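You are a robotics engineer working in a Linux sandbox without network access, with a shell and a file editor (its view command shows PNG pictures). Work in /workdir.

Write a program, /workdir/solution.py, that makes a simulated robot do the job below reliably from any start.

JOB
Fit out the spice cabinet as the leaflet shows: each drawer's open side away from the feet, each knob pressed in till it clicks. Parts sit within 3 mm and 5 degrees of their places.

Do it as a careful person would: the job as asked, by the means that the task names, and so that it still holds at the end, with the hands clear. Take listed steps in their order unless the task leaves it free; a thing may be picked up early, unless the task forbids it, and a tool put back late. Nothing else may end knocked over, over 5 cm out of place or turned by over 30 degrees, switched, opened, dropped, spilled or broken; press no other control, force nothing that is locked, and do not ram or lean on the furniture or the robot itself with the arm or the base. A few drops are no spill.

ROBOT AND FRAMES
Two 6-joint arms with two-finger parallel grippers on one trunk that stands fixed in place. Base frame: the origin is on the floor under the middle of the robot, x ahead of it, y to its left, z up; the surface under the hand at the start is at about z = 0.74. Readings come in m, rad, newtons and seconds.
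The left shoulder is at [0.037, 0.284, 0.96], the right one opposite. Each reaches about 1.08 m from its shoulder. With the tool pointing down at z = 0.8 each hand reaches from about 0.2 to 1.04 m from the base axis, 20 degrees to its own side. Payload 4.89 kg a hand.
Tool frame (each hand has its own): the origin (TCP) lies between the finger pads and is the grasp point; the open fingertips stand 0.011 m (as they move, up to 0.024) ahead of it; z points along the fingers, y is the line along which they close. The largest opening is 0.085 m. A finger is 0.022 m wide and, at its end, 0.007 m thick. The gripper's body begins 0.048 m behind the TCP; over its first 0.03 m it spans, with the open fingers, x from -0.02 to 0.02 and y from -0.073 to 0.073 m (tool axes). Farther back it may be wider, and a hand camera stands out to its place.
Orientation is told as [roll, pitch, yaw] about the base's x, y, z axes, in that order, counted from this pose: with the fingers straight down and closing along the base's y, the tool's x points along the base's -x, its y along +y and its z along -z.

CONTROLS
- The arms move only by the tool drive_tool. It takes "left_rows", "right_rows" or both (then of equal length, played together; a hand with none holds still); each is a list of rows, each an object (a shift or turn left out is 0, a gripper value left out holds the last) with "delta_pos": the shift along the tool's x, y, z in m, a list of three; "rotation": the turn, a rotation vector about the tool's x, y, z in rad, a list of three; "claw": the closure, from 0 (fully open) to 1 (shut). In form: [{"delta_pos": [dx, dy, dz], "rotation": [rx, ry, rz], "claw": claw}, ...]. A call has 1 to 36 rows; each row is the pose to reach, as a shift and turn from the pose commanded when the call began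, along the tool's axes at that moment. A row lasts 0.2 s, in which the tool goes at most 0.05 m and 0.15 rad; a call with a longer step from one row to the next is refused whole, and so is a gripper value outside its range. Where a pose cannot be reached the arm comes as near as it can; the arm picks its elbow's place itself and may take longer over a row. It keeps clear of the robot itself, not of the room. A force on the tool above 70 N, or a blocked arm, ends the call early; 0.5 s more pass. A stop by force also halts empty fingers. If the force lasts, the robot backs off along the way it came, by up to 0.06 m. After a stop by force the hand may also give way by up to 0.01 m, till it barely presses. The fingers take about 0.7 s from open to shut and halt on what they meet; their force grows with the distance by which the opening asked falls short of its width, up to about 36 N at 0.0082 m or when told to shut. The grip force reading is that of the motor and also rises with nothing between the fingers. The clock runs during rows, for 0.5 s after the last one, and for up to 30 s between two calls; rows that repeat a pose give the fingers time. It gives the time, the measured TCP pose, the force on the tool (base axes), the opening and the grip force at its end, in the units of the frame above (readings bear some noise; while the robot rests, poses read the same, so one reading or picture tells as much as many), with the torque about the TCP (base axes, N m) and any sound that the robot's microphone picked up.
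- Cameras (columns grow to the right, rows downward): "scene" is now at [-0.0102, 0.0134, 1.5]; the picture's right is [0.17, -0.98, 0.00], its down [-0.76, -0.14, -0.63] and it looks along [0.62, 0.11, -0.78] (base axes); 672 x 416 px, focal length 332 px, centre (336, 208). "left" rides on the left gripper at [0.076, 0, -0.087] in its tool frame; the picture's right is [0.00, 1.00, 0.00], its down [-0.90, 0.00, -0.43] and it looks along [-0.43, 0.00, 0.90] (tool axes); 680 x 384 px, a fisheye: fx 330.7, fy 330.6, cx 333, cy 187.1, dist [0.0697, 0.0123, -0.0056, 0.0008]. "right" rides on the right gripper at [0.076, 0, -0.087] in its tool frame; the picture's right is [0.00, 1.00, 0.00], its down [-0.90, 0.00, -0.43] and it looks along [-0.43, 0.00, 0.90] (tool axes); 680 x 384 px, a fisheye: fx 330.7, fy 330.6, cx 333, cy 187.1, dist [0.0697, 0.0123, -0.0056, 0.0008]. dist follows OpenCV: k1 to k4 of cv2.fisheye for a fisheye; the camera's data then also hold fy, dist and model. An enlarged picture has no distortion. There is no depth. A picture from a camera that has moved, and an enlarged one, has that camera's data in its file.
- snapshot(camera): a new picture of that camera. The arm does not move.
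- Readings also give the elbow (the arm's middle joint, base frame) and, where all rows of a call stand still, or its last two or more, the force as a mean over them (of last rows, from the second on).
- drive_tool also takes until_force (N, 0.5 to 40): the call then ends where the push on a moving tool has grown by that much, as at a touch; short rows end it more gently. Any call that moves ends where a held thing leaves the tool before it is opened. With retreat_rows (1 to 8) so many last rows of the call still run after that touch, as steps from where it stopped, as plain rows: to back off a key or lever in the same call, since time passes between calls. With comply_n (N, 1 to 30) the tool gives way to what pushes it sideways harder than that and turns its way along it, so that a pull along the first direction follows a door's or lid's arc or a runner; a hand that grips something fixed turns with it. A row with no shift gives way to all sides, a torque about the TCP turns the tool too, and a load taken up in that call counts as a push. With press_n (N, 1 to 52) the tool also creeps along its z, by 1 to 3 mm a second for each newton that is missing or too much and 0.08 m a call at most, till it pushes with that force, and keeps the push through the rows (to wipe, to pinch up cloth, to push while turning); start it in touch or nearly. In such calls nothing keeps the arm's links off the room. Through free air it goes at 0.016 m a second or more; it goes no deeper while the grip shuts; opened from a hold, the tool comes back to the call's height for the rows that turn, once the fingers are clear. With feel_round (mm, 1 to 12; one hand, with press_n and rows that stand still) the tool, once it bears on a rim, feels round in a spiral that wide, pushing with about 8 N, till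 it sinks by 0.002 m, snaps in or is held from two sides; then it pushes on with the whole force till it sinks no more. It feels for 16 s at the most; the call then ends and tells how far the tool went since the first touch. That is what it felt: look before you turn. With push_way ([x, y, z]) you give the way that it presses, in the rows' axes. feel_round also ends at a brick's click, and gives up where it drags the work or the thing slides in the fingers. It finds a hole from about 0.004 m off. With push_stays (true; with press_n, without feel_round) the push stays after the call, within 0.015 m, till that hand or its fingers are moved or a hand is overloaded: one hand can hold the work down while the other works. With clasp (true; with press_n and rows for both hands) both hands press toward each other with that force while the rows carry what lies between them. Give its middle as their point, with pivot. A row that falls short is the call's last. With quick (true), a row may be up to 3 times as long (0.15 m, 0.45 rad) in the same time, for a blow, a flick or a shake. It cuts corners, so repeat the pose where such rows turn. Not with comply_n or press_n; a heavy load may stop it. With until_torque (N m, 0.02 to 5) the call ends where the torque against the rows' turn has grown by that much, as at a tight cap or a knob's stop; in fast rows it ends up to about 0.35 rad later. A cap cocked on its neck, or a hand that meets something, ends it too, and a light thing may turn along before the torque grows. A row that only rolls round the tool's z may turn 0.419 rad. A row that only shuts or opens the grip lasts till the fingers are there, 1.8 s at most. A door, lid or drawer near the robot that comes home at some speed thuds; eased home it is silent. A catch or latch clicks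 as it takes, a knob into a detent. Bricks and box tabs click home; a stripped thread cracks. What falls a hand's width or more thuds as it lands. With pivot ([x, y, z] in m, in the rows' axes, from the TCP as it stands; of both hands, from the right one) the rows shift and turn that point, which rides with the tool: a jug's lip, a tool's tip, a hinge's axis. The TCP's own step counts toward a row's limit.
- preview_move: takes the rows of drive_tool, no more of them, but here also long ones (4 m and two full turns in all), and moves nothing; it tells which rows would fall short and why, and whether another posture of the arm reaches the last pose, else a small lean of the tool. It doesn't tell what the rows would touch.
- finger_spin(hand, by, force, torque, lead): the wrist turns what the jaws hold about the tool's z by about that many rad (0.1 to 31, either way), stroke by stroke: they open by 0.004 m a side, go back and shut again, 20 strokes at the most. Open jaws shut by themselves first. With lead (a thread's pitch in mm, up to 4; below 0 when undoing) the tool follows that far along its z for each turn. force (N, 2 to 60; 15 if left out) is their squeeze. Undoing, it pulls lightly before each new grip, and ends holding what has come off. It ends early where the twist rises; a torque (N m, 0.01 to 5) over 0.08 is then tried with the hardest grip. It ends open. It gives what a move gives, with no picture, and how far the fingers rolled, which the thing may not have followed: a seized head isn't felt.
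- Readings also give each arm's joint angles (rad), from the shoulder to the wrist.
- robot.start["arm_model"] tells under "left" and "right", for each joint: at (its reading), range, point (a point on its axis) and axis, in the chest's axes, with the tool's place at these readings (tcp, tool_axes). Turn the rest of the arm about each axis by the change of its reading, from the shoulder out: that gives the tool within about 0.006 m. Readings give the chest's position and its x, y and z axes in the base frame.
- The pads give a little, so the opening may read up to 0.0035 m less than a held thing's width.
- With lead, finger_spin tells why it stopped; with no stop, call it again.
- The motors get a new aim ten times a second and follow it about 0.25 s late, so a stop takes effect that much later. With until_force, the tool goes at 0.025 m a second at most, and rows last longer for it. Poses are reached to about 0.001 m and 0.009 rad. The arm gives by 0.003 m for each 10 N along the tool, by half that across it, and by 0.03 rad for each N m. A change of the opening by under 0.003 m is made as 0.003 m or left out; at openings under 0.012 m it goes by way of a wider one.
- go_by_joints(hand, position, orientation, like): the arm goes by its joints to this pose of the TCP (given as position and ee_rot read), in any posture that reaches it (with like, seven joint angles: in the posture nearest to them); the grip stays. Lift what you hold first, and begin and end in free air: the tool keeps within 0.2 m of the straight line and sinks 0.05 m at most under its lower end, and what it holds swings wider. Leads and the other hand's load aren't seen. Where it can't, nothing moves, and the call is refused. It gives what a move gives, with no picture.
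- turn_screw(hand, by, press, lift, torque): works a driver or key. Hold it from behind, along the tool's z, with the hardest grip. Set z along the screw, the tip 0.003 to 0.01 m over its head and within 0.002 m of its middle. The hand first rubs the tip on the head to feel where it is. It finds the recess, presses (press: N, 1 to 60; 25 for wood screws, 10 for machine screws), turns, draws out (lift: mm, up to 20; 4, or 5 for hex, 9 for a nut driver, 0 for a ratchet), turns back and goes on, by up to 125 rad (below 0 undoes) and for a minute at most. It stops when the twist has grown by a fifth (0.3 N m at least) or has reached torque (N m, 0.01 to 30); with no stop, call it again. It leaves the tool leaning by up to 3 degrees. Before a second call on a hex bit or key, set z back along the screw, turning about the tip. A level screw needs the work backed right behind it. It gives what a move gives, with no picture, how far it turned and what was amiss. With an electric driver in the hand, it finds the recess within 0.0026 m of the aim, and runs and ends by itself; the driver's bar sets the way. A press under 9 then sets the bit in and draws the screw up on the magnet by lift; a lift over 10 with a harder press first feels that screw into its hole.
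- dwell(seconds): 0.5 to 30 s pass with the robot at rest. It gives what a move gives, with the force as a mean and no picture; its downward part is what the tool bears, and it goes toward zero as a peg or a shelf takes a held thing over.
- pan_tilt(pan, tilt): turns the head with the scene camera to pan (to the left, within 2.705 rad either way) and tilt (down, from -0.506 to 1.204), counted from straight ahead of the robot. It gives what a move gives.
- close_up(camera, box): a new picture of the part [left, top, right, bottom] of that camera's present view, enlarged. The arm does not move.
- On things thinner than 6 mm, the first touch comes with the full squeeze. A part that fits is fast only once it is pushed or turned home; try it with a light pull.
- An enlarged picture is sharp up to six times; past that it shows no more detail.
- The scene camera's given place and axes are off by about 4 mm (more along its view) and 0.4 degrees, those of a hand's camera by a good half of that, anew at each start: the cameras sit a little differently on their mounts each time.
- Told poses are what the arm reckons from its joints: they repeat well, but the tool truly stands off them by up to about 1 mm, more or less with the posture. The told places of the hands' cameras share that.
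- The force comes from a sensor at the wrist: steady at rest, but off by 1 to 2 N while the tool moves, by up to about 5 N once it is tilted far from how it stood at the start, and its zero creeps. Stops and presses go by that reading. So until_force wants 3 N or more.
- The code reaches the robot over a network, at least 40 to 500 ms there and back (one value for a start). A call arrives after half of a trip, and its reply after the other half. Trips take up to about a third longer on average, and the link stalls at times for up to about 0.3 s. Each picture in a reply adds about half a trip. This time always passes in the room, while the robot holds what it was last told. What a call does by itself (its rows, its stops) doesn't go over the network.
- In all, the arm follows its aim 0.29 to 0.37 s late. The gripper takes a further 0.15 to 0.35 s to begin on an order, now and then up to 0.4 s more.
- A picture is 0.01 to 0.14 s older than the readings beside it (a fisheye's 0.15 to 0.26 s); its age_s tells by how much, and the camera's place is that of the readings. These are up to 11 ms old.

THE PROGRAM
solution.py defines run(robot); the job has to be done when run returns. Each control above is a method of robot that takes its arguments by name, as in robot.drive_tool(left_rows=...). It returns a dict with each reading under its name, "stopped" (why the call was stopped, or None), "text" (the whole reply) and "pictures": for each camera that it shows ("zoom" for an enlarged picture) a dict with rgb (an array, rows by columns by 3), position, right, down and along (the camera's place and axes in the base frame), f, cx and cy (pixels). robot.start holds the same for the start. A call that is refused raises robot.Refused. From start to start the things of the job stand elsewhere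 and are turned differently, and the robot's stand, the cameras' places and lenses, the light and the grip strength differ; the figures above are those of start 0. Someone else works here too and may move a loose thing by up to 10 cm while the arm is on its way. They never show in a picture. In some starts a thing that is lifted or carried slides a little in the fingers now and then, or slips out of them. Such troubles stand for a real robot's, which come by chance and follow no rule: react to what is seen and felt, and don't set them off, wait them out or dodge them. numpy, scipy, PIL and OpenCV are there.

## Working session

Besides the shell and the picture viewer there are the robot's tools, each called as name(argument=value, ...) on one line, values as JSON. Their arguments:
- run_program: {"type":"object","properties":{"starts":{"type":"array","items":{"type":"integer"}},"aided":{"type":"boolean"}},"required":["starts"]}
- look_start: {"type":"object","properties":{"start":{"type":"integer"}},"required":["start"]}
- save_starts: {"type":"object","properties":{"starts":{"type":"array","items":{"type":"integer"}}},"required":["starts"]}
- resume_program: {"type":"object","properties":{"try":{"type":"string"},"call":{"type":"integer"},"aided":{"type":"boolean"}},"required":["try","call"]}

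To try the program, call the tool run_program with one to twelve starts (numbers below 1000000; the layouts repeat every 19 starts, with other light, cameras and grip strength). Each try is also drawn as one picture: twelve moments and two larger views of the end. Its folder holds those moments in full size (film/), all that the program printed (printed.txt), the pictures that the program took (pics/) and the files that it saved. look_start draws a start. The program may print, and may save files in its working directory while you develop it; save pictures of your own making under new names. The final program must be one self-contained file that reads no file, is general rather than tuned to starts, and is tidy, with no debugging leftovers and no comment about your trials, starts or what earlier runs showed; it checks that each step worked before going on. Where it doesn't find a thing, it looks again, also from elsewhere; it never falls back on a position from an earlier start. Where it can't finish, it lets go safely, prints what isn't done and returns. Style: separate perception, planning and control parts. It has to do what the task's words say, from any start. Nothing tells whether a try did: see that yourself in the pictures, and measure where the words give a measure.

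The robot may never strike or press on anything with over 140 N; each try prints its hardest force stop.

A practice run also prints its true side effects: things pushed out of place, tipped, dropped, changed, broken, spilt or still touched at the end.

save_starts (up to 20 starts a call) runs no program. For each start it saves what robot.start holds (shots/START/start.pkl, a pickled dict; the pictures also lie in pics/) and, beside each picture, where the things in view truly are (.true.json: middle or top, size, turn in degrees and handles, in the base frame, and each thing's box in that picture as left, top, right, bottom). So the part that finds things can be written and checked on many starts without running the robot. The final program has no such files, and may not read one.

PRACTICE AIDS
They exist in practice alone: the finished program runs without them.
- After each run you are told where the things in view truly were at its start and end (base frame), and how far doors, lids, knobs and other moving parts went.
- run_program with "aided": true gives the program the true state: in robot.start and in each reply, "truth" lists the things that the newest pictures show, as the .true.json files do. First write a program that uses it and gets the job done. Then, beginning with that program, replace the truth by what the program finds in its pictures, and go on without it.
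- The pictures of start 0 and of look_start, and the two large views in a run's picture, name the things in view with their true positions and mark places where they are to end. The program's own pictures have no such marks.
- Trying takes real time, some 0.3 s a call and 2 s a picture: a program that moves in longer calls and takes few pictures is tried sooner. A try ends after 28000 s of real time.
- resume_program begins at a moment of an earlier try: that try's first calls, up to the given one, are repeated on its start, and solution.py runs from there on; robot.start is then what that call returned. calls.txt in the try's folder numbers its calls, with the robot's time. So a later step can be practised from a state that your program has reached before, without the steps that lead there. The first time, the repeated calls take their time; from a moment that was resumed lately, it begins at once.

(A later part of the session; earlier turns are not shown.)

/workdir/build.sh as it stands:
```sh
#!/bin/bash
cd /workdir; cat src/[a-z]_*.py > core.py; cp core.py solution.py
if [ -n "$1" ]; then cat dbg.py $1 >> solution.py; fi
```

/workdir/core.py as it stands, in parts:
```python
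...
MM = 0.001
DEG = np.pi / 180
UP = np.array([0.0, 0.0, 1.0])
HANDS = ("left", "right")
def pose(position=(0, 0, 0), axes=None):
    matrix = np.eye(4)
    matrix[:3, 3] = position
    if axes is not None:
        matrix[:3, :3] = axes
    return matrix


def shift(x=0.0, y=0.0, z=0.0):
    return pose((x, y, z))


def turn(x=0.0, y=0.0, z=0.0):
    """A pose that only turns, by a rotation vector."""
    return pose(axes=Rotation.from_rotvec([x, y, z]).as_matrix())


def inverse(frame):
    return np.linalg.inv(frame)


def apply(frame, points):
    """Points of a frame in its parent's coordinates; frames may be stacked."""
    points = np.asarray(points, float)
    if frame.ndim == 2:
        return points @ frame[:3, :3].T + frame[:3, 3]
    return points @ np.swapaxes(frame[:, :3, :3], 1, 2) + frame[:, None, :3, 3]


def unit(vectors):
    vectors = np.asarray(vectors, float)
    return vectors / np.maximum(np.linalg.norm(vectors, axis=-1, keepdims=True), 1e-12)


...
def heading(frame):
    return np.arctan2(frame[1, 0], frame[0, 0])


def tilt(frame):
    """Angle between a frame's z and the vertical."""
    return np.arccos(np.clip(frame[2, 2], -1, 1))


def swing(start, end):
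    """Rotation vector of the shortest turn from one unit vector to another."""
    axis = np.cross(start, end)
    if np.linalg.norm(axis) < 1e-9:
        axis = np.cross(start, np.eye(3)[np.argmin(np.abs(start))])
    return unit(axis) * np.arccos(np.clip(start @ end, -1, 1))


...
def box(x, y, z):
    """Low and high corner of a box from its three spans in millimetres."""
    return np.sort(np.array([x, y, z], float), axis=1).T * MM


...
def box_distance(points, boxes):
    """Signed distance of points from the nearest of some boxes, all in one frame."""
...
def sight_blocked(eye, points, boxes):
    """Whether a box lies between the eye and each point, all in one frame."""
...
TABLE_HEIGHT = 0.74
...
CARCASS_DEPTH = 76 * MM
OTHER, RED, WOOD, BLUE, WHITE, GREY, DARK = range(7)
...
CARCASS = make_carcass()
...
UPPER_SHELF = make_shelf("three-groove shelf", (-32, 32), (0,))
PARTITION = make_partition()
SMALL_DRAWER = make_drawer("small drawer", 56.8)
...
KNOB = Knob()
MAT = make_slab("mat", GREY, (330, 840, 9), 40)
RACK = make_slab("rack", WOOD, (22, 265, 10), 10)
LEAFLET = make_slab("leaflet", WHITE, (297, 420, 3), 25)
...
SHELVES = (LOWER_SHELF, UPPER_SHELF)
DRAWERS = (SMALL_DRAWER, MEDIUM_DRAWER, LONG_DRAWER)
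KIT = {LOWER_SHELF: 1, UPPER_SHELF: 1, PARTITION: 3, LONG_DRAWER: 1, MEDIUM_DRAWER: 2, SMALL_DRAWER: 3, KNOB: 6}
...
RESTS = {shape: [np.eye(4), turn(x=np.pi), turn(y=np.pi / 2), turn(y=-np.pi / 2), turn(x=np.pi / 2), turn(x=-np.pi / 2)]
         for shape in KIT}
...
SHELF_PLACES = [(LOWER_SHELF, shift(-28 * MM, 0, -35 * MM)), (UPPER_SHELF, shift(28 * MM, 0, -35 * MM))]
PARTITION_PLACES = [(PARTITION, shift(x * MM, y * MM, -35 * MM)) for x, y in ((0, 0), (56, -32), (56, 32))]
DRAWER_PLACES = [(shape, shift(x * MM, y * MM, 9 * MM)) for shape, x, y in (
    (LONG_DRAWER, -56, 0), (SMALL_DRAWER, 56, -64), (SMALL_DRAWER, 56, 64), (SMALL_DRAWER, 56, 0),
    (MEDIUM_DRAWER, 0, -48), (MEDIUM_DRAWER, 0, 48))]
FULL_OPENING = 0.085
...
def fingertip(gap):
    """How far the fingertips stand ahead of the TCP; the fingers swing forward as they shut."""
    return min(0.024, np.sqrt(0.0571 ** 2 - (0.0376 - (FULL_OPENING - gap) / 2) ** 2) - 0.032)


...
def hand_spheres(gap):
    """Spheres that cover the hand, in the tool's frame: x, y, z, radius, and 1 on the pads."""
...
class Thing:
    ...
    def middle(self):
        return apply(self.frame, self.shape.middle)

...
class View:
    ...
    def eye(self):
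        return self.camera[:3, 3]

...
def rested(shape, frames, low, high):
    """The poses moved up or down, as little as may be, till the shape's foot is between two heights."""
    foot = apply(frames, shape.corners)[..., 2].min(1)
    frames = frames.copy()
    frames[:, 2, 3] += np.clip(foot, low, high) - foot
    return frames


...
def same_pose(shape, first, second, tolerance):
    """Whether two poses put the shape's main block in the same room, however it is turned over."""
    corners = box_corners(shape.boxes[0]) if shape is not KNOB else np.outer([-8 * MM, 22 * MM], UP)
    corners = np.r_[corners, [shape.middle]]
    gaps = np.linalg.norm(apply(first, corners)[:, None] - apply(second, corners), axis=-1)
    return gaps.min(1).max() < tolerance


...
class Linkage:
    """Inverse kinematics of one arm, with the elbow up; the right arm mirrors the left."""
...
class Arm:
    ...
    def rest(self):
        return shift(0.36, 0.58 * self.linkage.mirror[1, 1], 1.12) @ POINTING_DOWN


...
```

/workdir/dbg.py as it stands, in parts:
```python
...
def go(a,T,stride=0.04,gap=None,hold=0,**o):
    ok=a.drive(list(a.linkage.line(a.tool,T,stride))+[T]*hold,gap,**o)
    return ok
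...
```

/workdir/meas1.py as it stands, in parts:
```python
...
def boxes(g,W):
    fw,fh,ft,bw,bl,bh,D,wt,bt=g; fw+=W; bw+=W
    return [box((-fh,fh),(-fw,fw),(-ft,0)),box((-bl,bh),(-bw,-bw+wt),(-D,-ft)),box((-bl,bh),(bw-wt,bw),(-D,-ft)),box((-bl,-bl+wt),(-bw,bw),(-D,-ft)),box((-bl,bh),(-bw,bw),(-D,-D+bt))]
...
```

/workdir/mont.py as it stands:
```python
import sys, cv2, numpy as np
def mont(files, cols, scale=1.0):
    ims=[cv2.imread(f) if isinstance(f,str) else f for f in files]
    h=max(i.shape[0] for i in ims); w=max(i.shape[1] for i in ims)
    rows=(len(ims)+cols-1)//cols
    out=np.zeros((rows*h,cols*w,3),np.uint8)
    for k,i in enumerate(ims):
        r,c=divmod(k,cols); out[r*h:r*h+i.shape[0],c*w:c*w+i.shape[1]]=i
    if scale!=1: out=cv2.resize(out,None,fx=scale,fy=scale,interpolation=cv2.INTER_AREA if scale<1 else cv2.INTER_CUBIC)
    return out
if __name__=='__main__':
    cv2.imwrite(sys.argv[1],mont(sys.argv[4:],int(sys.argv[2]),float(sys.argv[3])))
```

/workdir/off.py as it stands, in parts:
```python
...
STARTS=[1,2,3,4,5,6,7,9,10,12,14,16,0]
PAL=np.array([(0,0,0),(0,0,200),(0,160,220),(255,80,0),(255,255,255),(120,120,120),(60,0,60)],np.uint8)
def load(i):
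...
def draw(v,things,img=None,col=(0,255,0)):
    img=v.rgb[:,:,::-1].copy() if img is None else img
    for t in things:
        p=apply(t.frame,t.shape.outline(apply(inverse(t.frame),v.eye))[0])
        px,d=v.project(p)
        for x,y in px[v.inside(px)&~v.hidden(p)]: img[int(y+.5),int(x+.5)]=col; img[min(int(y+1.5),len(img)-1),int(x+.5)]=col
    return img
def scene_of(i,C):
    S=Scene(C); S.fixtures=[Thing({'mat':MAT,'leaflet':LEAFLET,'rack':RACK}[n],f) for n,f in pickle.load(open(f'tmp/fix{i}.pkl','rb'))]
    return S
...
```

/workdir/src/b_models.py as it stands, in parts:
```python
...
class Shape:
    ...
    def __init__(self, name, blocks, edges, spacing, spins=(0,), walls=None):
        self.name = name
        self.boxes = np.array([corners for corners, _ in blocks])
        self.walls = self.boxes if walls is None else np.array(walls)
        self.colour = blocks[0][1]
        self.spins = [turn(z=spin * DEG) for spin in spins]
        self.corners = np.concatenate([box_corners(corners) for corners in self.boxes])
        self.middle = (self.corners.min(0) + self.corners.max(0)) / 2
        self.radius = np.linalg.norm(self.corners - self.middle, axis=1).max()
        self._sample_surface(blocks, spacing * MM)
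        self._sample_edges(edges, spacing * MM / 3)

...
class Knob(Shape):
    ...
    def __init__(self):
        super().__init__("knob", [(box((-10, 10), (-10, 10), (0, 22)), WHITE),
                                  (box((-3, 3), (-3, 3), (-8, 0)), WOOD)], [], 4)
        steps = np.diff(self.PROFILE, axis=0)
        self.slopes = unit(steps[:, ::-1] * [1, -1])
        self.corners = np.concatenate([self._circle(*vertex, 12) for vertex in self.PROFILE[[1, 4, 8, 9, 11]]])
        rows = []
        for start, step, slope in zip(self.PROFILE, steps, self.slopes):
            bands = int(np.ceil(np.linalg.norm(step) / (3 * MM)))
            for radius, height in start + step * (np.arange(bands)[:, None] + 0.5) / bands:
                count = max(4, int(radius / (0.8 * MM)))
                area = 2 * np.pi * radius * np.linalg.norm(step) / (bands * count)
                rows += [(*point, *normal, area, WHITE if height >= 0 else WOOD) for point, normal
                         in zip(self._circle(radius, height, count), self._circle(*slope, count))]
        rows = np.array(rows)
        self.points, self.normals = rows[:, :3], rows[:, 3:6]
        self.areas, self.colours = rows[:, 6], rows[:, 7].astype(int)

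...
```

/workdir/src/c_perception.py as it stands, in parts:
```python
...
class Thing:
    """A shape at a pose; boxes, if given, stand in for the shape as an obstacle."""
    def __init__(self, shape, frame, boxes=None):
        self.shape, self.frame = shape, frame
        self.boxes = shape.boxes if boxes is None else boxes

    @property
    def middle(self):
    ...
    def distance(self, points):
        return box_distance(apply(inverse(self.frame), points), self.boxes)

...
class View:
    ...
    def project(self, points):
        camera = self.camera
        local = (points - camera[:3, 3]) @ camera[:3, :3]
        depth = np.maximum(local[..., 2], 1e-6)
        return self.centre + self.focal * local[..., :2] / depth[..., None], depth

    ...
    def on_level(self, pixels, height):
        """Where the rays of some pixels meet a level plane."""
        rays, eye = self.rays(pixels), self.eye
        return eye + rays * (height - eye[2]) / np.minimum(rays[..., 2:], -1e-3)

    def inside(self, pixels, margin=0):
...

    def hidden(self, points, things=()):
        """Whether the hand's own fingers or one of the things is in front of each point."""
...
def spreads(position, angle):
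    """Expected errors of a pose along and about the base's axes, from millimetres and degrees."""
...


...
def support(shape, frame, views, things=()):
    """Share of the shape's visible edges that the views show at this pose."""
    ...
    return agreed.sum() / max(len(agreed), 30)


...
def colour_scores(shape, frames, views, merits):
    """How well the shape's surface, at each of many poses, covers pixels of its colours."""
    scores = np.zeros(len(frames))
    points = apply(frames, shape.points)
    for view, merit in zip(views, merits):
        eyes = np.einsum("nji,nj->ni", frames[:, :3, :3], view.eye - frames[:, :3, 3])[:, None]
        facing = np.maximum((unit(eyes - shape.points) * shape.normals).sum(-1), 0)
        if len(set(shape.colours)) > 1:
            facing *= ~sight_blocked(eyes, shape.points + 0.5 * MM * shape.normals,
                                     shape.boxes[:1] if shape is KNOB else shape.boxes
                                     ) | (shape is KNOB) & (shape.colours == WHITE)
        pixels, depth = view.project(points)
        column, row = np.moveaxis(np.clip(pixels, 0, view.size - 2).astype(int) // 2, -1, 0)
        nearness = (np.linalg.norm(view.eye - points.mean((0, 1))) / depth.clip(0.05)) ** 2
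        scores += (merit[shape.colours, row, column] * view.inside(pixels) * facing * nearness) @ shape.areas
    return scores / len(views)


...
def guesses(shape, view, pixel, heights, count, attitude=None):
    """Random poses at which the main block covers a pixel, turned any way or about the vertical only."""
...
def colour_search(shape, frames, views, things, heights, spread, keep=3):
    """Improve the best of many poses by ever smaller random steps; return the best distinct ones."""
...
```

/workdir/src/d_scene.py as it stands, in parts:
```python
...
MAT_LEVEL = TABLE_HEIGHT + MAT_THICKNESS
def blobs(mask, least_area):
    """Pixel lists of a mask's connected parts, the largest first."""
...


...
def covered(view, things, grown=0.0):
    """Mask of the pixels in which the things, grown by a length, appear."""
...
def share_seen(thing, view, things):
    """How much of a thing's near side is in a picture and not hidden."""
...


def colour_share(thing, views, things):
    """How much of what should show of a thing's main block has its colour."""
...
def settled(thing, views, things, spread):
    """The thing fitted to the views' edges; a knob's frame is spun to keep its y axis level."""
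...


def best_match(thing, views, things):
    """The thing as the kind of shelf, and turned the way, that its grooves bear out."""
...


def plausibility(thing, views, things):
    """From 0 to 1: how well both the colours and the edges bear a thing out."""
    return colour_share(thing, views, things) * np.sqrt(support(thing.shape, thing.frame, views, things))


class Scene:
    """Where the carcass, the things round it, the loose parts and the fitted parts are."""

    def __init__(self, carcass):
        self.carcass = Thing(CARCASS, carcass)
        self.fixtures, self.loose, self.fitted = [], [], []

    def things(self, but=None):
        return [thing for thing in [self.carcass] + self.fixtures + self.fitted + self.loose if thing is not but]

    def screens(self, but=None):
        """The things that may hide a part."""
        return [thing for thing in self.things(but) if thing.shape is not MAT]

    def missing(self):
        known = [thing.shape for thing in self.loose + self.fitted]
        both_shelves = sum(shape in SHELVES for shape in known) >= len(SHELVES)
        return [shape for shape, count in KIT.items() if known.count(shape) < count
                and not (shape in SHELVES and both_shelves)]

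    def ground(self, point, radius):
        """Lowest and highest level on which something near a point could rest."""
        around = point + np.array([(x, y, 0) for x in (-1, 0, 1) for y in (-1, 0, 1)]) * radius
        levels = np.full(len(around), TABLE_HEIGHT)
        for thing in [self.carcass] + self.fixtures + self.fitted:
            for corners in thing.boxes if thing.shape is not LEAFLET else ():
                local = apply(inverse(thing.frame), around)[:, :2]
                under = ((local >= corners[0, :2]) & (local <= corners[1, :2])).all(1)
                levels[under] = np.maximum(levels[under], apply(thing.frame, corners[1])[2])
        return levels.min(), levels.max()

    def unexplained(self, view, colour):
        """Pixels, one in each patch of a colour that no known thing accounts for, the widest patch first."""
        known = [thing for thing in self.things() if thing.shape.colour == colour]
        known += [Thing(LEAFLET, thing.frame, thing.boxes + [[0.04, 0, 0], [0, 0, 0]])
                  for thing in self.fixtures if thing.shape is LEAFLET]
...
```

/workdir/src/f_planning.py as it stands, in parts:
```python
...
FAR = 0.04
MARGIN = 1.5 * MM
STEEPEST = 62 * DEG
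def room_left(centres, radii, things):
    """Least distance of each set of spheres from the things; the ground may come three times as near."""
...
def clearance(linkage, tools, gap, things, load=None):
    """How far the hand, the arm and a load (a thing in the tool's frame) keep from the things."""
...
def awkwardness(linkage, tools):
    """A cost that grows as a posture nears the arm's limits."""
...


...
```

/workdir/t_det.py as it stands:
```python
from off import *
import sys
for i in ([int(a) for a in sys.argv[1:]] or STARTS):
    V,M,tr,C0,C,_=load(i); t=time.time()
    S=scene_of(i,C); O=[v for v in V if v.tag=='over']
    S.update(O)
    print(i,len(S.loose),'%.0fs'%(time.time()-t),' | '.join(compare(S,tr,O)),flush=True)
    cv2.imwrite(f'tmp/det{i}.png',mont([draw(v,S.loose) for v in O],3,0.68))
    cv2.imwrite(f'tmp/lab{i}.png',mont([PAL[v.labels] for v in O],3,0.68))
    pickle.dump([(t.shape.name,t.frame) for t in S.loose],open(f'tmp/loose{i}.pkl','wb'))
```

```bash
cd /workdir && export OMP_NUM_THREADS=1 && python - <<'EOF'
s=open('src/d_scene.py').read()
a=s.index('def plausibility')
s=s[:a]+'''def plausibility(thing, views, things):
    """From 0 to 1: how well colours and edges bear a thing out; a knob's shaded side may look grey."""
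    colours = min(1.0, colour_share(thing, views, things) / (0.7 if thing.shape is KNOB else 1))
    return colours * np.sqrt(support(thing.shape, thing.frame, views, things))


def overlap(thing, others):
    """How deep a thing reaches into the others."""
    points = apply(thing.frame, np.r_[thing.shape.points, [thing.shape.middle]])
    return -min([0.0] + [other.distance(points).min() for other in others])


class Scene:
    """Where the carcass, the things round it, the loose parts and the fitted parts are."""

    def __init__(self, carcass):
        self.carcass = Thing(CARCASS, carcass)
        self.fixtures, self.loose, self.fitted = [], [], []

    def things(self, but=None):
        return [thing for thing in [self.carcass] + self.fixtures + self.fitted + self.loose if thing is not but]

    def screens(self, but=None):
        """The things that may hide a part."""
        return [thing for thing in self.things(but) if thing.shape is not MAT]

    def ground(self, point, radius):
        """Lowest and highest level on which something near a point could rest."""
        around = point + np.array([(x, y, 0) for x in (-1, 0, 1) for y in (-1, 0, 1)]) * radius
        levels = np.full(len(around), TABLE_HEIGHT)
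        for thing in [self.carcass] + self.fixtures + self.fitted:
            for corners in thing.boxes if thing.shape is not LEAFLET else ():
                local = apply(inverse(thing.frame), around)[:, :2]
                under = ((local >= corners[0, :2]) & (local <= corners[1, :2])).all(1)
                levels[under] = np.maximum(levels[under], apply(thing.frame, corners[1])[2])
        return levels.min(), levels.max()

    def unexplained(self, view, colour):
        """Pixels, one in each patch of a colour that no known thing accounts for, the widest patch first."""
        known = [thing for thing in self.things() if thing.shape.colour == colour]
        known += [Thing(LEAFLET, thing.frame, thing.boxes + [[0.04 * (colour == BLUE), 0, 0], [0, 0, 0]])
                  for thing in self.fixtures if thing.shape is LEAFLET]
        mask = (view.labels == colour) & ~covered(view, known, 3 * MM)
        depth = cv2.distanceTransform(np.pad(mask, 1).astype(np.uint8), cv2.DIST_L2, 3)[1:-1, 1:-1]
        seeds = []
        for pixels in blobs(mask, 30):
            widths = depth[pixels[:, 1], pixels[:, 0]]
            core = pixels[widths > 0.8 * widths.max()]
            seed = core[np.argmin(np.linalg.norm(core - core.mean(0), axis=1))]
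            point = view.on_level(seed, MAT_LEVEL + 0.02)
            size = np.linalg.norm(point - view.eye) / view.focal
            slim, least = (4.5, 130) if colour == WHITE else (2, 200)
            if (widths.max() * size > slim * MM and len(pixels) * size ** 2 > least * MM ** 2
                    and (colour != WHITE or widths.max() * size < 16 * MM)
                    and 0.2 < point[0] < 1.05 and abs(point[1]) < 0.75 and not view.hidden(point[None])[0]):
                seeds.append((widths.max() - 50 * (not view.inside(pixels, 2).all()), view, seed))
        return seeds

    def identify(self, view, pixel, shapes, views):
        """The part, of one of the shapes, that best accounts for a pixel; or None."""
        near = view.on_level(pixel, MAT_LEVEL + 0.02)
        things = self.screens()
        solid = [thing for thing in things if thing.shape is not RACK]
        best, best_merit = None, 0
        for usual in (True, False):
            for shape in shapes:
                heights = self.ground(near, min(shape.radius, 0.03))
                frames = guesses(shape, view, pixel, heights, 400 if usual else 2000, RESTS[shape][0] if usual else None)
                seeing = [other for other in views if other is view
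                          or other.inside(other.project(apply(frames, shape.boxes[:1].mean(1)).mean((0, 1)))[0], 10)]
                size = 0.25 * min(shape.radius, 0.03) / MM
                spread = spreads(size, (0, 0, 15) if usual else 15)
                for frame, score in colour_search(shape, frames, seeing, things, heights, spread, 1 if usual else 3):
                    if score > 0.6 * best_merit:
                        thing = settled(Thing(shape, frame), seeing, things, spreads(1.5, 3 if shape is KNOB else 1.5))
                        thing = best_match(thing, seeing, things)
                        thing.belief = plausibility(thing, seeing, things)
                        merit = score * thing.belief ** 3
                        if thing.belief > 0.7 and merit > best_merit and overlap(thing, solid) < 4 * MM:
                            best, best_merit = thing, merit
            if best is not None and best.belief > 0.9:
                break
        return best

    def update(self, views):
        """Check the loose parts that the views show, and add those that are new."""
        for thing in list(self.loose):
            others = self.screens(thing)
            seeing = [view for view in views if share_seen(thing, view, others) > 0.6]
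            if seeing and plausibility(thing, seeing, others) < 0.85:
                moved = settled(thing, seeing, others, spreads(3, 3))
                thing.frame, thing.belief = moved.frame, plausibility(moved, seeing, others)
                if thing.belief < 0.8:
                    self.loose.remove(thing)
        for colour in (BLUE, RED, WHITE):
            shapes = [shape for shape in KIT if shape.colour == colour and shape is not UPPER_SHELF]
            seeds = [seed for view in views for seed in self.unexplained(view, colour)]
            for _, view, pixel in sorted(seeds, key=lambda seed: -seed[0]):
                alike = [thing for thing in self.loose if thing.shape.colour == colour]
                if not covered(view, alike, 2 * MM)[pixel[1], pixel[0]]:
                    thing = self.identify(view, pixel, shapes, views)
                    self.loose += [] if thing is None else [thing]
'''
open('src/d_scene.py','w').write(s)
s=open('src/c_perception.py').read()
s=s.replace("        self.boxes = shape.boxes if boxes is None else boxes\n","        self.boxes = shape.boxes if boxes is None else boxes\n        self.belief = 1.0\n")
open('src/c_perception.py','w').write(s)
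EOF
./build.sh; (python t_det.py 1 2 3 4 5 6 7 > tmp/o1.txt 2>&1 & python t_det.py 9 10 12 14 16 0 > tmp/o2.txt 2>&1; wait); cat tmp/o1.txt tmp/o2.txt
```

```text
1 17 48s small drawer->small drawer e[ 8.3 -0.7  1.8] tilt 1/14 dyaw -0 p0.70 | knob->knob e[-1.4 -5.7  4.7] tilt 17/93 dyaw 3 p0.64 | knob->knob e[ 1.8 -3.1 -3.2] tilt 7/93 dyaw 31 p0.79 | knob->knob e[ 0.2 -0.4 -5.5] tilt 93/93 dyaw 20 p0.98 | knob->knob e[ 1.2 -0.   6.8] tilt 5/0 dyaw 63 p0.82 | extra knob [ 0.462 -0.36   0.751] tilt 72 p0.85
2 17 35s long drawer->long drawer e[-1.9  1.3 -0.5] tilt 5/0 dyaw 0 p0.90 | knob->knob e[ 0.3  0.6 -3.7] tilt 91/93 dyaw -88 p0.96 | knob->knob e[-2.2  6.2 -0.6] tilt 24/93 dyaw -38 p0.81 | knob->knob e[ 0.6 -4.7  3.2] tilt 16/93 dyaw 23 p0.80 | knob->knob e[ 5.7 -3.4 -0.9] tilt 12/93 dyaw 63 p0.81 | extra knob [ 0.607 -0.405  0.76 ] tilt 93 p0.99
3 17 55s knob->knob e[ 0.6  1.6 -0.7] tilt 86/76 dyaw -59 p0.95 | extra knob [ 0.808 -0.219  0.748] tilt 94 p0.64
4 17 60s long drawer->long drawer e[-3.2  0.9 -0.9] tilt 6/0 dyaw -0 p0.89 | knob->knob e[-0.6 -0.2 -4.8] tilt 95/93 dyaw 21 p0.87 | extra knob [ 0.444 -0.317  0.755] tilt 89 p0.93
5 18 63s extra medium drawer [0.375 0.313 0.787] tilt 0 p0.90 | extra knob [ 0.337 -0.454  0.754] tilt 35 p0.83
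6 17 44s three-groove shelf->one-groove shelf e[0.1 0.3 0.3] tilt 1/0 dyaw 0 p0.88 | medium drawer->medium drawer e[-2.5 -6.1  3.3] tilt 12/0 dyaw -1 p0.80 | long drawer->long drawer e[-0.3  0.4  2.7] tilt 0/0 dyaw 0 p0.92 | knob->knob e[ 4.4 -4.6 -5.3] tilt 18/93 dyaw -11 p0.78 | extra knob [ 0.496 -0.386  0.761] tilt 92 p0.99
7 17 54s extra knob [ 0.537 -0.393  0.761] tilt 38 p0.83
9 16 60s three-groove shelf->one-groove shelf e[-0.2  0.1  0.8] tilt 1/0 dyaw -0 p0.84 | MISSING small drawer [0.675 0.24  0.769] tilt 88 | long drawer->long drawer e[-2.2  1.1  0.2] tilt 4/0 dyaw 0 p0.99 | knob->knob e[-1.2 -0.7 -7.2] tilt 90/93 dyaw 90 p0.96 | knob->knob e[-5.8 -4.3 -2. ] tilt 38/93 dyaw 19 p0.77 | extra knob [ 0.27  -0.083  0.749] tilt 82 p0.88
10 17 44s medium drawer->medium drawer e[-3.1 -0.8 -0.5] tilt 4/0 dyaw 0 p0.96 | knob->knob e[-3.9  5.5 -1.3] tilt 27/93 dyaw -60 p0.71 | knob->knob e[-2.1  0.8 -8.8] tilt 91/93 dyaw 89 p0.84 | knob->knob e[-1.8  0.5  6. ] tilt 13/0 dyaw 40 p0.81 | extra knob [ 0.39  -0.523  0.751] tilt 82 p0.91
12 17 40s extra knob [ 0.487 -0.393  0.749] tilt 74 p0.87
14 17 47s long drawer->long drawer e[-2.2 -0.5 -0.9] tilt 4/0 dyaw -0 p0.97 | extra knob [ 0.328 -0.36   0.752] tilt 85 p0.94
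16 17 46s partition->partition e[ 2.5 -0.5  2.1] tilt 4/0 dyaw -1 p0.89 | small drawer->small drawer e[10.6 -1.2 -3.9] tilt 5/10 dyaw -1 p0.86 | extra knob [ 0.36  -0.464  0.761] tilt 91 p0.95
0 15 47s partition->partition e[ 2.7 -0.  -0.9] tilt 1/0 dyaw 0 p0.92 | small drawer->small drawer e[0.9 0.2 2.6] tilt 1/0 dyaw -0 p0.78 | MISSING small drawer [0.773 0.214 0.764] tilt 87 | knob->knob e[-7.1  2.7  3.1] tilt 26/93 dyaw -1 p0.73 | knob->knob e[-0.7 -1.6 -1.7] tilt 15/93 dyaw 48 p0.71 | MISSING knob [ 0.545 -0.094  0.76 ] tilt 93 | extra knob [ 0.768 -0.273  0.751] tilt 84 p0.86
```

```bash
cd /workdir && export OMP_NUM_THREADS=1 && cat > t_k.py <<'EOF'
from off import *
import sys
tiles=[]
for i in map(int,sys.argv[1:]):
  V,M,tr,C0,C,_=load(i)
  O=[v for v in V if v.tag=='over']
  L=[Thing(KNOB,f) for n,f in pickle.load(open(f'tmp/loose{i}.pkl','rb')) if n=='knob']
  for t in L:
    if not (5*DEG<tilt(t.frame)<60*DEG): continue
    for v in O:
        px,d=v.project(t.middle)
        if v.inside(px,3) and not v.hidden(t.middle[None])[0]:
            a,b=np.clip(px.astype(int),30,649)
            crop=v.rgb[b-30:b+30,a-30:a+30,::-1]; lab=PAL[v.labels][b-30:b+30,a-30:a+30]
            tiles.append(cv2.resize(np.vstack([crop,draw(v,[t])[b-30:b+30,a-30:a+30],lab]),None,fx=2,fy=2,interpolation=cv2.INTER_NEAREST))
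cv2.imwrite('tmp/k.png',mont(tiles[:22],11,1))
EOF
python t_k.py 1 2 6 7 9 10 0
```

```text
(no output)
```

View /workdir/tmp/k.png

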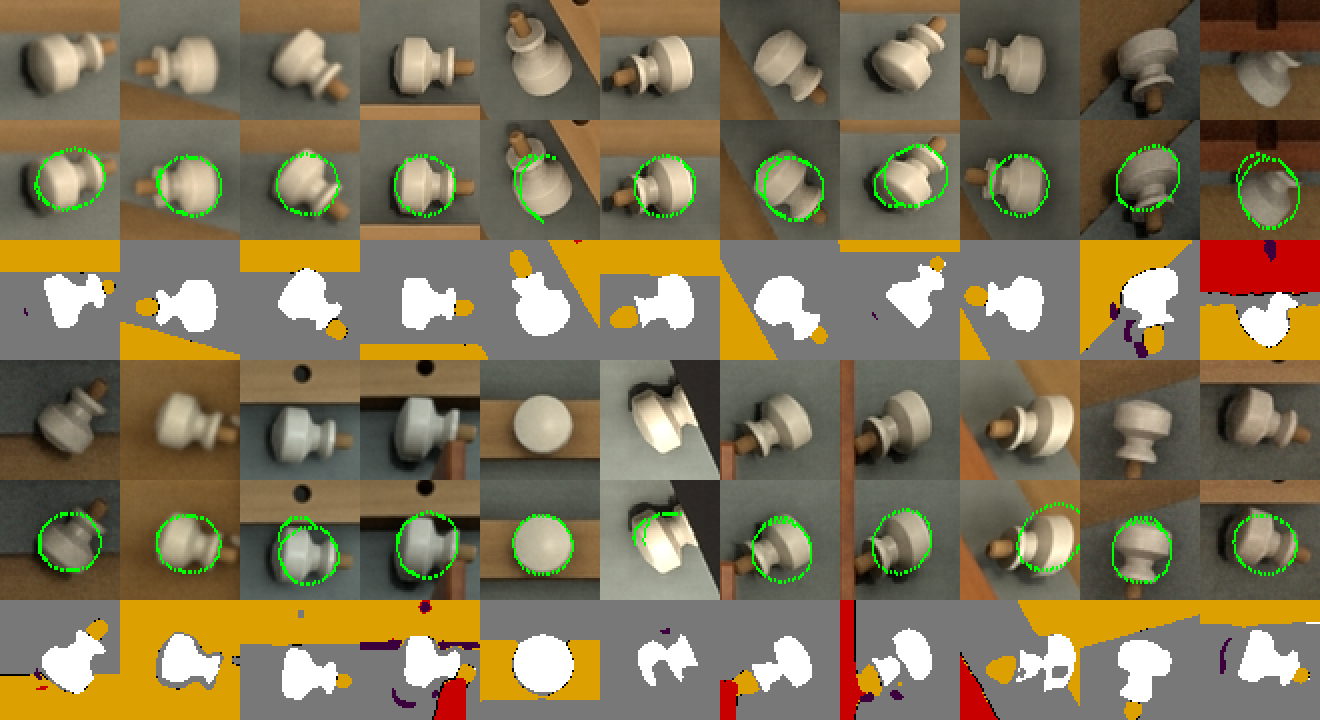

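```bash
cd /workdir && export OMP_NUM_THREADS=1 && cat > t_k2.py <<'EOF'
from off import *
import sys
for i in map(int,sys.argv[1:]):
    V,M,tr,C0,C,_=load(i)
    O=[v for v in V if v.tag=='over']
    S=scene_of(i,C)
    ks=[np.array(x['centre']) for x in tr if 'knob' in x['name']]
    for _,v,seed in S.unexplained(O[3],WHITE):
            near=v.on_level(seed,0.76); d=min(np.linalg.norm(near-k) for k in ks)
            things=S.screens(); h=S.ground(near,KNOB.radius)
            s=''
            for att in (RESTS[KNOB][0],None):
              fr=guesses(KNOB,v,seed,h,400 if att is not None else 2000,att)
              for r in colour_search(KNOB,fr,[v],things,h,spreads(4,(0,0,15) if att is not None else 15),3):
                th=settled(Thing(KNOB,r[0]),[v],things,spreads(1.5,3))
                s+=' | %.0f c%.2f s%.2f t%.0f h%.0f'%(r[1]*1e6,colour_share(th,[v],things),support(KNOB,th.frame,[v],things),tilt(th.frame)/DEG,heading(th.frame@turn(y=-np.pi/2))/DEG)
            print(i,s)
EOF
python t_k2.py 1 2 6
```

```text
1  | 293 c0.93 s0.37 t97 h91 | 286 c0.73 s0.36 t92 h113 | 286 c0.92 s0.35 t96 h70 | 425 c0.99 s1.00 t12 h74 | 420 c1.00 s1.00 t10 h59 | 419 c1.00 s1.00 t4 h22
1  | 253 c0.83 s0.96 t93 h-116 | 252 c0.82 s0.97 t94 h-116 | 246 c0.81 s0.94 t92 h-115 | 334 c0.83 s0.56 t23 h24 | 332 c0.83 s0.56 t18 h29 | 327 c0.86 s0.56 t19 h40
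1  | 269 c0.81 s1.00 t90 h-130 | 264 c0.82 s0.98 t90 h-130 | 344 c0.77 s0.52 t13 h23 | 342 c0.76 s0.62 t13 h11 | 339 c0.78 s0.50 t24 h-15
1  | 229 c0.51 s0.45 t93 h41 | 222 c0.49 s0.40 t92 h42 | 304 c0.66 s0.81 t33 h-72 | 298 c0.68 s0.79 t16 h-64 | 295 c0.68 s0.75 t21 h-60
1  | 208 c0.69 s0.82 t98 h-177 | 253 c0.67 s0.73 t22 h87
2  | 265 c0.83 s0.91 t91 h-39 | 264 c0.85 s0.93 t91 h-39 | 309 c0.75 s0.87 t15 h40 | 307 c0.73 s0.67 t11 h68 | 300 c0.72 s0.88 t13 h0
2  | 242 c0.74 s0.48 t95 h-9 | 237 c0.67 s0.39 t89 h-1 | 234 c0.67 s0.82 t95 h107 | 343 c0.74 s0.67 t29 h-53 | 341 c0.77 s0.69 t27 h-50 | 335 c0.80 s0.75 t22 h-47
2  | 223 c0.71 s0.94 t93 h-93 | 221 c0.70 s0.93 t94 h-93 | 205 c0.71 s0.92 t95 h-93 | 285 c0.59 s0.67 t14 h3 | 284 c0.56 s0.67 t15 h-23 | 275 c0.53 s0.63 t12 h-64
2  | 181 c0.61 s0.90 t91 h-40 | 278 c0.65 s0.69 t25 h-74 | 259 c0.69 s0.67 t17 h-69
2  | 192 c0.56 s0.53 t94 h54 | 192 c0.57 s0.56 t92 h55 | 173 c0.62 s0.53 t95 h97 | 281 c0.67 s0.75 t30 h156 | 272 c0.59 s0.67 t36 h141 | 262 c0.59 s0.73 t25 h152
6  | 298 c0.93 s1.00 t92 h118 | 366 c0.86 s0.53 t7 h-17
6  | 249 c0.75 s0.89 t96 h147 | 247 c0.79 s0.92 t97 h147 | 242 c0.77 s0.91 t97 h147 | 324 c0.78 s0.85 t18 h-19 | 319 c0.80 s0.83 t22 h-45 | 312 c0.80 s0.85 t21 h-24
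6  | 235 c0.79 s1.00 t94 h-163 | 233 c0.78 s0.97 t94 h-164 | 216 c0.60 s0.58 t96 h-29 | 314 c0.77 s0.65 t13 h-37 | 307 c0.80 s0.81 t16 h-13 | 304 c0.80 s0.69 t15 h-69
6  | 222 c0.65 s0.88 t95 h122 | 221 c0.62 s0.89 t95 h122 | 218 c0.61 s0.83 t93 h123 | 316 c0.72 s0.71 t30 h-66 | 313 c0.75 s0.71 t23 h-61 | 309 c0.74 s0.80 t33 h-36
6  | 150 c0.55 s0.54 t91 h83 | 146 c0.46 s0.43 t95 h99 | 139 c0.58 s0.55 t91 h83 | 211 c0.63 s0.71 t37 h-176 | 205 c0.60 s0.67 t35 h-176
```

```bash
cd /workdir && export OMP_NUM_THREADS=1 && python - <<'EOF'
s=open('src/c_perception.py').read()
s=s.replace('''            facing *= ~sight_blocked(eyes, shape.points + 0.5 * MM * shape.normals,
                                     shape.boxes[:1] if shape is KNOB else shape.boxes
                                     ) | (shape is KNOB) & (shape.colours == WHITE)
''','''            facing *= ~sight_blocked(eyes, shape.points + 0.5 * MM * shape.normals, shape.cores)
''')
open('src/c_perception.py','w').write(s)
s=open('src/b_models.py').read()
s=s.replace('''        self.walls = self.boxes if walls is None else np.array(walls)
''','''        self.walls = self.boxes if walls is None else np.array(walls)
        self.cores = self.boxes
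''')
s=s.replace('''        steps = np.diff(self.PROFILE, axis=0)
''','''        self.cores = np.array([box((-7.4, 7.4), (-7.4, 7.4), (11.4, 19.1)), box((-5.6, 5.6), (-5.6, 5.6), (0, 2))])
        steps = np.diff(self.PROFILE, axis=0)
''')
open('src/b_models.py','w').write(s)
s=open('src/d_scene.py').read()
s=s.replace("colour_search(shape, frames, seeing, things, heights, spread, 1 if usual else 3)","colour_search(shape, frames, seeing, things, heights, spread, 2 if usual else 3)")
s=s.replace("merit = score * thing.belief ** 3","merit = score * thing.belief ** 4")
s=s.replace("if score > 0.6 * best_merit:","if score > best_merit:")
s=s.replace("(0.7 if thing.shape is KNOB else 1)","(0.65 if thing.shape is KNOB else 1)")
open('src/d_scene.py','w').write(s)
EOF
./build.sh; (python t_det.py 1 2 3 4 5 6 7 > tmp/o1.txt 2>&1 & python t_det.py 9 10 12 14 16 0 > tmp/o2.txt 2>&1; wait); cat tmp/o1.txt tmp/o2.txt
```

```text
1 17 52s small drawer->small drawer e[10.  -3.4  2.6] tilt 4/14 dyaw 0 p0.77 | knob->knob e[-5.4 -6.2 -5.8] tilt 37/93 dyaw -6 p0.67 | knob->knob e[ 0.2 -0.4 -5.2] tilt 93/93 dyaw 20 p0.98 | knob->knob e[-0.5 -4.7 -3.6] tilt 27/0 dyaw 78 p0.88 | extra knob [ 0.462 -0.359  0.751] tilt 78 p0.94
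2 17 42s long drawer->long drawer e[-1.9  1.3 -0.5] tilt 5/0 dyaw 0 p0.90 | knob->knob e[-0.6  0.3 -8. ] tilt 90/93 dyaw -89 p0.96 | extra knob [ 0.607 -0.405  0.76 ] tilt 93 p0.99
3 17 56s knob->knob e[ 0.7  1.6 -0.6] tilt 86/76 dyaw -59 p0.95 | extra knob [ 0.809 -0.22   0.749] tilt 73 p0.78
4 17 67s long drawer->long drawer e[-4.2  0.6  2.3] tilt 9/0 dyaw -0 p0.79 | knob->knob e[-0.7 -0.2 -4. ] tilt 92/93 dyaw 22 p0.90 | knob->knob e[ 1.4 -0.   0.6] tilt 90/102 dyaw 82 p0.85 | extra knob [ 0.444 -0.317  0.756] tilt 89 p0.93
5 18 64s small drawer->small drawer e[-0.4  2.4  0.4] tilt 5/0 dyaw 0 p0.80 | extra medium drawer [0.375 0.312 0.787] tilt 1 p0.88 | extra knob [ 0.338 -0.448  0.751] tilt 88 p0.90
6 17 52s three-groove shelf->one-groove shelf e[0.  0.9 0.4] tilt 1/0 dyaw 0 p0.88 | long drawer->long drawer e[-0.5  0.3  2.8] tilt 0/0 dyaw 0 p0.92 | knob->knob e[ 6.2 -3.1 -4.4] tilt 22/93 dyaw 35 p0.86 | extra knob [ 0.496 -0.386  0.761] tilt 92 p1.00
7 17 60s long drawer->long drawer e[-4.7  0.3  0.4] tilt 8/0 dyaw 0 p0.91 | extra knob [ 0.539 -0.389  0.751] tilt 70 p0.96
9 16 77s three-groove shelf->one-groove shelf e[-0.2  0.1  0.9] tilt 1/0 dyaw -0 p0.84 | MISSING small drawer [0.675 0.24  0.769] tilt 88 | medium drawer->medium drawer e[2.8 0.1 0.4] tilt 5/0 dyaw 0 p0.88 | long drawer->long drawer e[-2.2  1.1  0.2] tilt 4/0 dyaw 0 p0.99 | knob->knob e[-1.  -0.6 -5.8] tilt 91/93 dyaw 89 p0.95 | knob->knob e[-5.8 -4.2 -2.3] tilt 36/93 dyaw 15 p0.78 | extra knob [ 0.27  -0.083  0.749] tilt 82 p0.89
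10 17 47s medium drawer->medium drawer e[-3.3 -0.5 -1.1] tilt 4/0 dyaw 0 p0.96 | knob->knob e[-2.1  0.8 -8.7] tilt 91/93 dyaw 89 p0.90 | knob->knob e[-3.1  1.8  3.1] tilt 23/0 dyaw -9 p0.84 | extra knob [ 0.39  -0.524  0.751] tilt 84 p0.93
12 17 45s extra knob [ 0.487 -0.393  0.75 ] tilt 72 p0.96
14 17 54s small drawer->small drawer e[ 1.3 -2.5  1.3] tilt 15/18 dyaw -1 p0.89 | extra knob [ 0.328 -0.359  0.752] tilt 85 p0.94
16 17 43s small drawer->small drawer e[10.6 -1.  -3.9] tilt 5/10 dyaw -1 p0.86 | extra knob [ 0.358 -0.466  0.753] tilt 88 p0.96
0 15 49s three-groove shelf->one-groove shelf e[0.3 1.  1. ] tilt 1/0 dyaw 0 p0.89 | partition->partition e[ 2.6 -0.  -0.8] tilt 1/0 dyaw 0 p0.92 | small drawer->small drawer e[ 0.9 -0.7  2.7] tilt 1/0 dyaw 0 p0.83 | MISSING small drawer [0.773 0.214 0.764] tilt 87 | knob->knob e[-5.3 -3.9 -1.5] tilt 36/93 dyaw -45 p0.72 | MISSING knob [ 0.545 -0.094  0.76 ] tilt 93 | extra knob [ 0.768 -0.273  0.751] tilt 84 p0.86
```

```bash
cd /workdir && cat >> src/f_planning.py <<'EOF'


# ---- Grips and transfers --------------------------------------------------------------

SPARE = 6 * MM
RUN_UP = 35 * MM


class Grips:
    """Ways to pinch a part where it has one width: poses of the tool in the part's frame."""

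    def __init__(self, shape, width, pinches, beyond, offsets=(0,)):
        """Each pinch is a point, a closing axis and a cost; the fingertips reach `beyond` that point."""
        self.width = width * MM
        self.opening = min(FULL_OPENING, self.width + 2 * SPARE)
        frames, costs = [], []
        for (point, axis, cost), side, angle, offset in itertools.product(pinches, (1, -1), range(0, 360, 15), offsets):
            frames.append(pose(np.array(point) * MM) @ turn(*swing(np.eye(3)[1], side * unit(axis)))
                          @ turn(y=angle * DEG) @ shift(offset * MM, 0, beyond * MM - fingertip(self.width)))
            costs.append(cost + 0.05 * abs(offset))
        spheres = hand_spheres(self.width)
        if shape is KNOB:
            spheres = spheres[spheres[:, 4] == 0]
        room = box_distance(apply(np.array(frames), spheres[:, :3]), shape.boxes) - spheres[:, 3]
        fits = (room > np.where(spheres[:, 4], -0.5 * MM, 3 * MM)).all(1)
        self.frames, self.costs = np.array(frames)[fits], np.array(costs)[fits]


def grips_for(shape):
    x, y, z = np.eye(3)
    if shape is KNOB:
        axes = [(np.sin(spin), np.cos(spin), 0) for spin in np.arange(0, np.pi, np.pi / 6)]
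        return [Grips(shape, 21, [((0, 0, KNOB.GRIP_HEIGHT / MM), axis, 0) for axis in axes], 5.5, (-4.5, 0, 4.5))]
    if shape in SHELVES:
        return [Grips(shape, 10, [((0, along, high), x, abs(along) / 15) for along in (0, -25, 25, -75, 75)
                                  for high in (-17, 17)], 14),
                Grips(shape, 70, [((0, along, 0), z, 3) for along in (0, -50, 50)], 3)]
    if shape is PARTITION:
        return [Grips(shape, 6, [((0, 0, -20), y, 0), ((0, 0, 20), y, 0), ((-12, 0, 0), y, 2), ((12, 0, 0), y, 2)], 12),
                Grips(shape, 51.2, [((0, 0, high), x, 3) for high in (-26, 0, 26)], 3, (-7, 0, 7)),
                Grips(shape, 70, [((0, 0, 0), z, 4)], 3, (-7, 0, 7))]
    half = shape.boxes[1][1, 1] / MM
    ends = (0, 12 - half, half - 12)
    grips = [Grips(shape, 50.8, [((0, along, -4.5), x, 0.05 * abs(along)) for along in ends], 8.5),
             Grips(shape, 77, [((10, along, -38.5), z, 5) for along in ends], 10)]
    if shape is SMALL_DRAWER:
        grips += [Grips(shape, 2 * half + 3.6, [((ahead, 0, -4.5), y, 0.3 + 0.04 * abs(ahead)) for ahead in (0, -13, 13)], 8.5),
                  Grips(shape, 2 * half, [((0, 0, -38), y, 2)], 8)]
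    return grips


GRIPS = {shape: grips_for(shape) for shape in KIT}

# Turns that leave a part looking the same, and the heights over its seat at which it may be let go.
LIKENESSES = {shape: [np.eye(4)] for shape in DRAWERS}
LIKENESSES.update({shape: [np.eye(4), turn(x=np.pi)] for shape in SHELVES})
LIKENESSES[PARTITION] = [np.eye(4), turn(x=np.pi), turn(y=np.pi), turn(z=np.pi)]
LIKENESSES[KNOB] = [turn(z=spin * DEG) for spin in range(0, 360, 15)]
RELEASES = {shape: np.array((0, 1.5, 3) if shape is KNOB else (0, 7, 16, 23, 30)) * MM for shape in KIT}


class Transfer:
    """How to bring a part to a goal: the tool's pose in the part's frame, and the height of the release."""

    def __init__(self, cost, grips, grip, goal, release):
        self.cost, self.grip, self.goal, self.release = cost, grip, goal, release
        self.width, self.opening = grips.width, grips.opening


def posture_costs(linkage, tools):
    """Cost of working at each pose; infinite where the arm can't, or the hand would lie too flat."""
    lean = np.arccos(np.clip(-tools[:, 2, 2], -1, 1))
    usable = lean < STEEPEST
    costs = np.full(len(tools), np.inf)
    if usable.any():
        costs[usable] = (lean[usable] / 0.8) ** 2 + awkwardness(linkage, tools[usable])
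    return costs


def crowding_costs(linkage, tools, grips, things):
    """Cost of the room round the hand as it comes in, grips and leaves at each pose."""
    costs = np.full(len(tools), np.inf)
    room = np.full(len(tools), FAR)
    for back, gap in ((0, grips.opening), (0, grips.width), (0.5 * RUN_UP, grips.opening), (RUN_UP, grips.opening)):
        clear = room > MARGIN
        if clear.any():
            room[clear] = np.minimum(room[clear], clearance(linkage, tools[clear] @ shift(z=-back), gap, things))
    clear = room > MARGIN
    costs[clear] = 0.25 * np.maximum(0, 7 - room[clear] / MM)
    return costs


def plan_transfer(linkage, part, goals, releases, things, held=None):
    """The easiest way to take a part and set it at one of the goals, or None; `held` keeps a transfer's grip."""
    best = None
    for grips in GRIPS[part.shape] if held is None else [held]:
        frames, costs = (grips.frames, grips.costs) if held is None else (held.grip[None], np.zeros(1))
        if held is None:
            costs = costs + posture_costs(linkage, part.frame @ frames)
        tools = np.array(goals)[None] @ frames[:, None]
        setting = posture_costs(linkage, tools.reshape(-1, 4, 4)).reshape(tools.shape[:2])
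        hopeful = np.flatnonzero(costs + setting.min(1) < (np.inf if best is None else best.cost))
        if held is None and len(hopeful):
            costs[hopeful] += crowding_costs(linkage, part.frame @ frames[hopeful], grips, things)
        totals = (costs[:, None] + setting).ravel()
        order = np.argsort(totals)[:min(np.isfinite(totals).sum(), 600)]
        for batch in np.array_split(order, 1 + len(order) // 60):
            for release in releases:
                batch = batch[totals[batch] + 50 * release < (np.inf if best is None else best.cost)]
                if len(batch):
                    full = totals[batch] + 50 * release + crowding_costs(
                        linkage, shift(z=release) @ tools.reshape(-1, 4, 4)[batch], grips, things)
                    if full.min() < (np.inf if best is None else best.cost):
                        grip, goal = divmod(batch[full.argmin()], len(goals))
                        best = Transfer(full.min(), grips, frames[grip], goals[goal], release)
    return best


def plan_fitting(linkage, part, seat, things, held=None):
    """The easiest way to bring a part straight to its seat, or None."""
    goals = [seat @ likeness for likeness in LIKENESSES[part.shape]]
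    return plan_transfer(linkage, part, goals, RELEASES[part.shape], things, held)


def free_spots(part, scene, count):
    """Roomy points on the mat where a part can be put down, not far from where it is."""
    grid = np.array([(x, y, 0) for x in np.arange(-0.14, 0.141, 0.02) for y in np.arange(-0.38, 0.381, 0.02)])
    mats = [thing for thing in scene.fixtures if thing.shape is MAT]
    points = apply(mats[0].frame if mats else scene.carcass.frame @ shift(z=-CARCASS_DEPTH), grid)
    room = np.min([thing.distance(points + 0.02 * UP) for thing in scene.screens(part)]
                  + [(np.abs(MAT.corners[0, :2]) - np.abs(grid[:, :2])).min(1) + 0.02], axis=0)
    merits = np.minimum(room, part.shape.radius + 0.07) - 0.05 * np.linalg.norm(points - part.middle, axis=1)
    spots = []
    for index in np.argsort(-merits):
        if len(spots) < count and all(np.linalg.norm(points[index] - spot) > 0.07 for spot in spots):
            spots.append(points[index])
    return spots


def plan_staging(linkage, part, seat, scene, held=None):
    """A way to put a part down on the mat so that it can be fitted from there, or None."""
    shape, things = part.shape, scene.things(part)
    for spot, rest in itertools.product(free_spots(part, scene, 3), RESTS[shape]):
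        goals = []
        for spin, likeness in itertools.product(range(0, 360, 45), LIKENESSES[shape][:1 if shape is KNOB else 4]):
            frame = pose(spot) @ turn(z=spin * DEG) @ rest @ likeness @ pose(-shape.middle)
            frame = rested(shape, frame[None], spot[2], spot[2])[0]
            if room_left(apply(frame[None], shape.points) + 3 * MM * UP, 0, scene.screens(part))[0] > 8 * MM:
                goals.append(frame)
        while goals:
            transfer = plan_transfer(linkage, part, goals, np.array([0, 2 * MM]), things, held)
            if transfer is None:
                break
            if plan_fitting(linkage, Thing(shape, transfer.goal), seat, things) is not None:
                return transfer
            goals = [goal for goal in goals if not same_pose(shape, goal, transfer.goal, MM)]
    return None
EOF
cat > t_plan.py <<'EOF'
from off import *
import sys
NAMES={s.name:s for s in KIT}
for s in KIT: print(s.name,[(round(g.width*1000,1),len(g.frames)) for g in GRIPS[s]])
def desc(t,part):
    a=part.frame@t.grip; b=t.goal@t.grip
    return 'c%.1f w%.0f pick%.0f(cam%+.1f) place%.0f rel%.1f'%(t.cost,t.width*1000,180-tilt(a)/DEG,a[2,0],180-tilt(b)/DEG,t.release*1000)
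for i in ([int(a) for a in sys.argv[1:]] or STARTS):
    V,M,tr,C0,C,st=load(i)
    S=scene_of(i,C); S.loose=[Thing(NAMES[n],f) for n,f in pickle.load(open(f'tmp/loose{i}.pkl','rb'))]
    for t in S.loose:
        if t.shape is KNOB and 60*DEG<tilt(t.frame)<120*DEG:
            h=S.ground(t.middle,0.001)[0]; t.frame=rested(KNOB,t.frame[None],h,1)[0]
    L={h:Linkage(h,st) for h in HANDS}
    print('start',i)
    for shape,place in SHELF_PLACES+PARTITION_PLACES+DRAWER_PLACES+[(KNOB,p) for _,p in DRAWER_PLACES[1:]+DRAWER_PLACES[:1]]:
        t0=time.time(); seat=C@place; opts=[]
        for part in S.loose:
            if part.shape is shape:
                for h in sorted(HANDS,key=lambda h:(h=='left')!=(part.middle[1]>C[1,3])):
                    t=plan_fitting(L[h],part,seat,S.things(part))
                    if t: opts.append((t.cost,h,part,t)); break
        if not opts:
            ps=[p for p in S.loose if p.shape is shape]
            if not ps: print('  ',shape.name,'none'); S.fitted.append(Thing(shape,seat)); continue
            part=ps[0]; h='left' if part.middle[1]>C[1,3] else 'right'
            t=plan_staging(L[h],part,seat,S); print('  ',shape.name,'STAGE',np.round(part.middle,3),'tilt %.0f'%(tilt(part.frame)/DEG),t and desc(t,part),'%.1fs'%(time.time()-t0))
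        else:
            _,h,part,t=min(opts,key=lambda o:o[0])
            if t.cost>3 or len(sys.argv)==2: print('  ',shape.name,h,'tilt %.0f'%(tilt(part.frame)/DEG),desc(t,part),'%.1fs'%(time.time()-t0))
        S.loose.remove(part); S.fitted.append(Thing(shape,seat))
EOF
export OMP_NUM_THREADS=1; ./build.sh; time python t_plan.py 3
```

```text
one-groove shelf [(10.0, 92), (70.0, 80)]
three-groove shelf [(10.0, 92), (70.0, 80)]
partition [(6.0, 64), (51.2, 388), (70.0, 144)]
long drawer [(50.8, 64), (77.0, 54)]
medium drawer [(50.8, 66), (77.0, 54)]
small drawer [(50.8, 86), (77.0, 54), (np.float64(60.4), 86), (np.float64(56.8), 12)]
knob [(21.0, 864)]
start 3
   one-groove shelf right tilt 0 c0.0 w10 pick0(cam+0.0) place0 rel0.0 0.0s
   three-groove shelf right tilt 179 c0.0 w10 pick1(cam+0.0) place0 rel0.0 0.0s
   partition right tilt 0 c0.0 w6 pick0(cam-0.0) place0 rel0.0 0.1s
   partition right tilt 0 c0.0 w6 pick0(cam-0.0) place0 rel0.0 0.1s
   partition right tilt 1 c0.0 w6 pick1(cam-0.0) place0 rel0.0 0.0s
   long drawer left tilt 0 c0.8 w51 pick0(cam+0.0) place0 rel16.0 0.0s
   small drawer left tilt 0 c1.1 w60 pick0(cam-0.0) place0 rel16.0 0.3s
   small drawer left tilt 1 c1.1 w60 pick1(cam-0.0) place0 rel16.0 0.2s
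   small drawer left tilt 0 c1.2 w51 pick0(cam-0.0) place0 rel23.0 0.1s
   medium drawer left tilt 1 c1.2 w51 pick1(cam-0.0) place0 rel23.0 0.1s
   medium drawer left tilt 1 c1.2 w51 pick1(cam+0.0) place0 rel23.0 0.1s
   knob right tilt 73 c1.8 w21 pick28(cam+0.5) place45 rel3.0 0.3s
   knob STAGE [ 0.483 -0.085  0.761] tilt 94 None 0.4s
   knob STAGE [ 0.54  -0.27   0.759] tilt 86 None 0.3s
   knob STAGE [ 0.548 -0.092  0.759] tilt 79 None 0.3s
   knob STAGE [ 0.654 -0.089  0.76 ] tilt 92 None 0.3s
   knob STAGE [ 0.476 -0.277  0.761] tilt 93 None 0.2s
real	0m4.611s
user	0m3.918s
sys	0m0.258s
```

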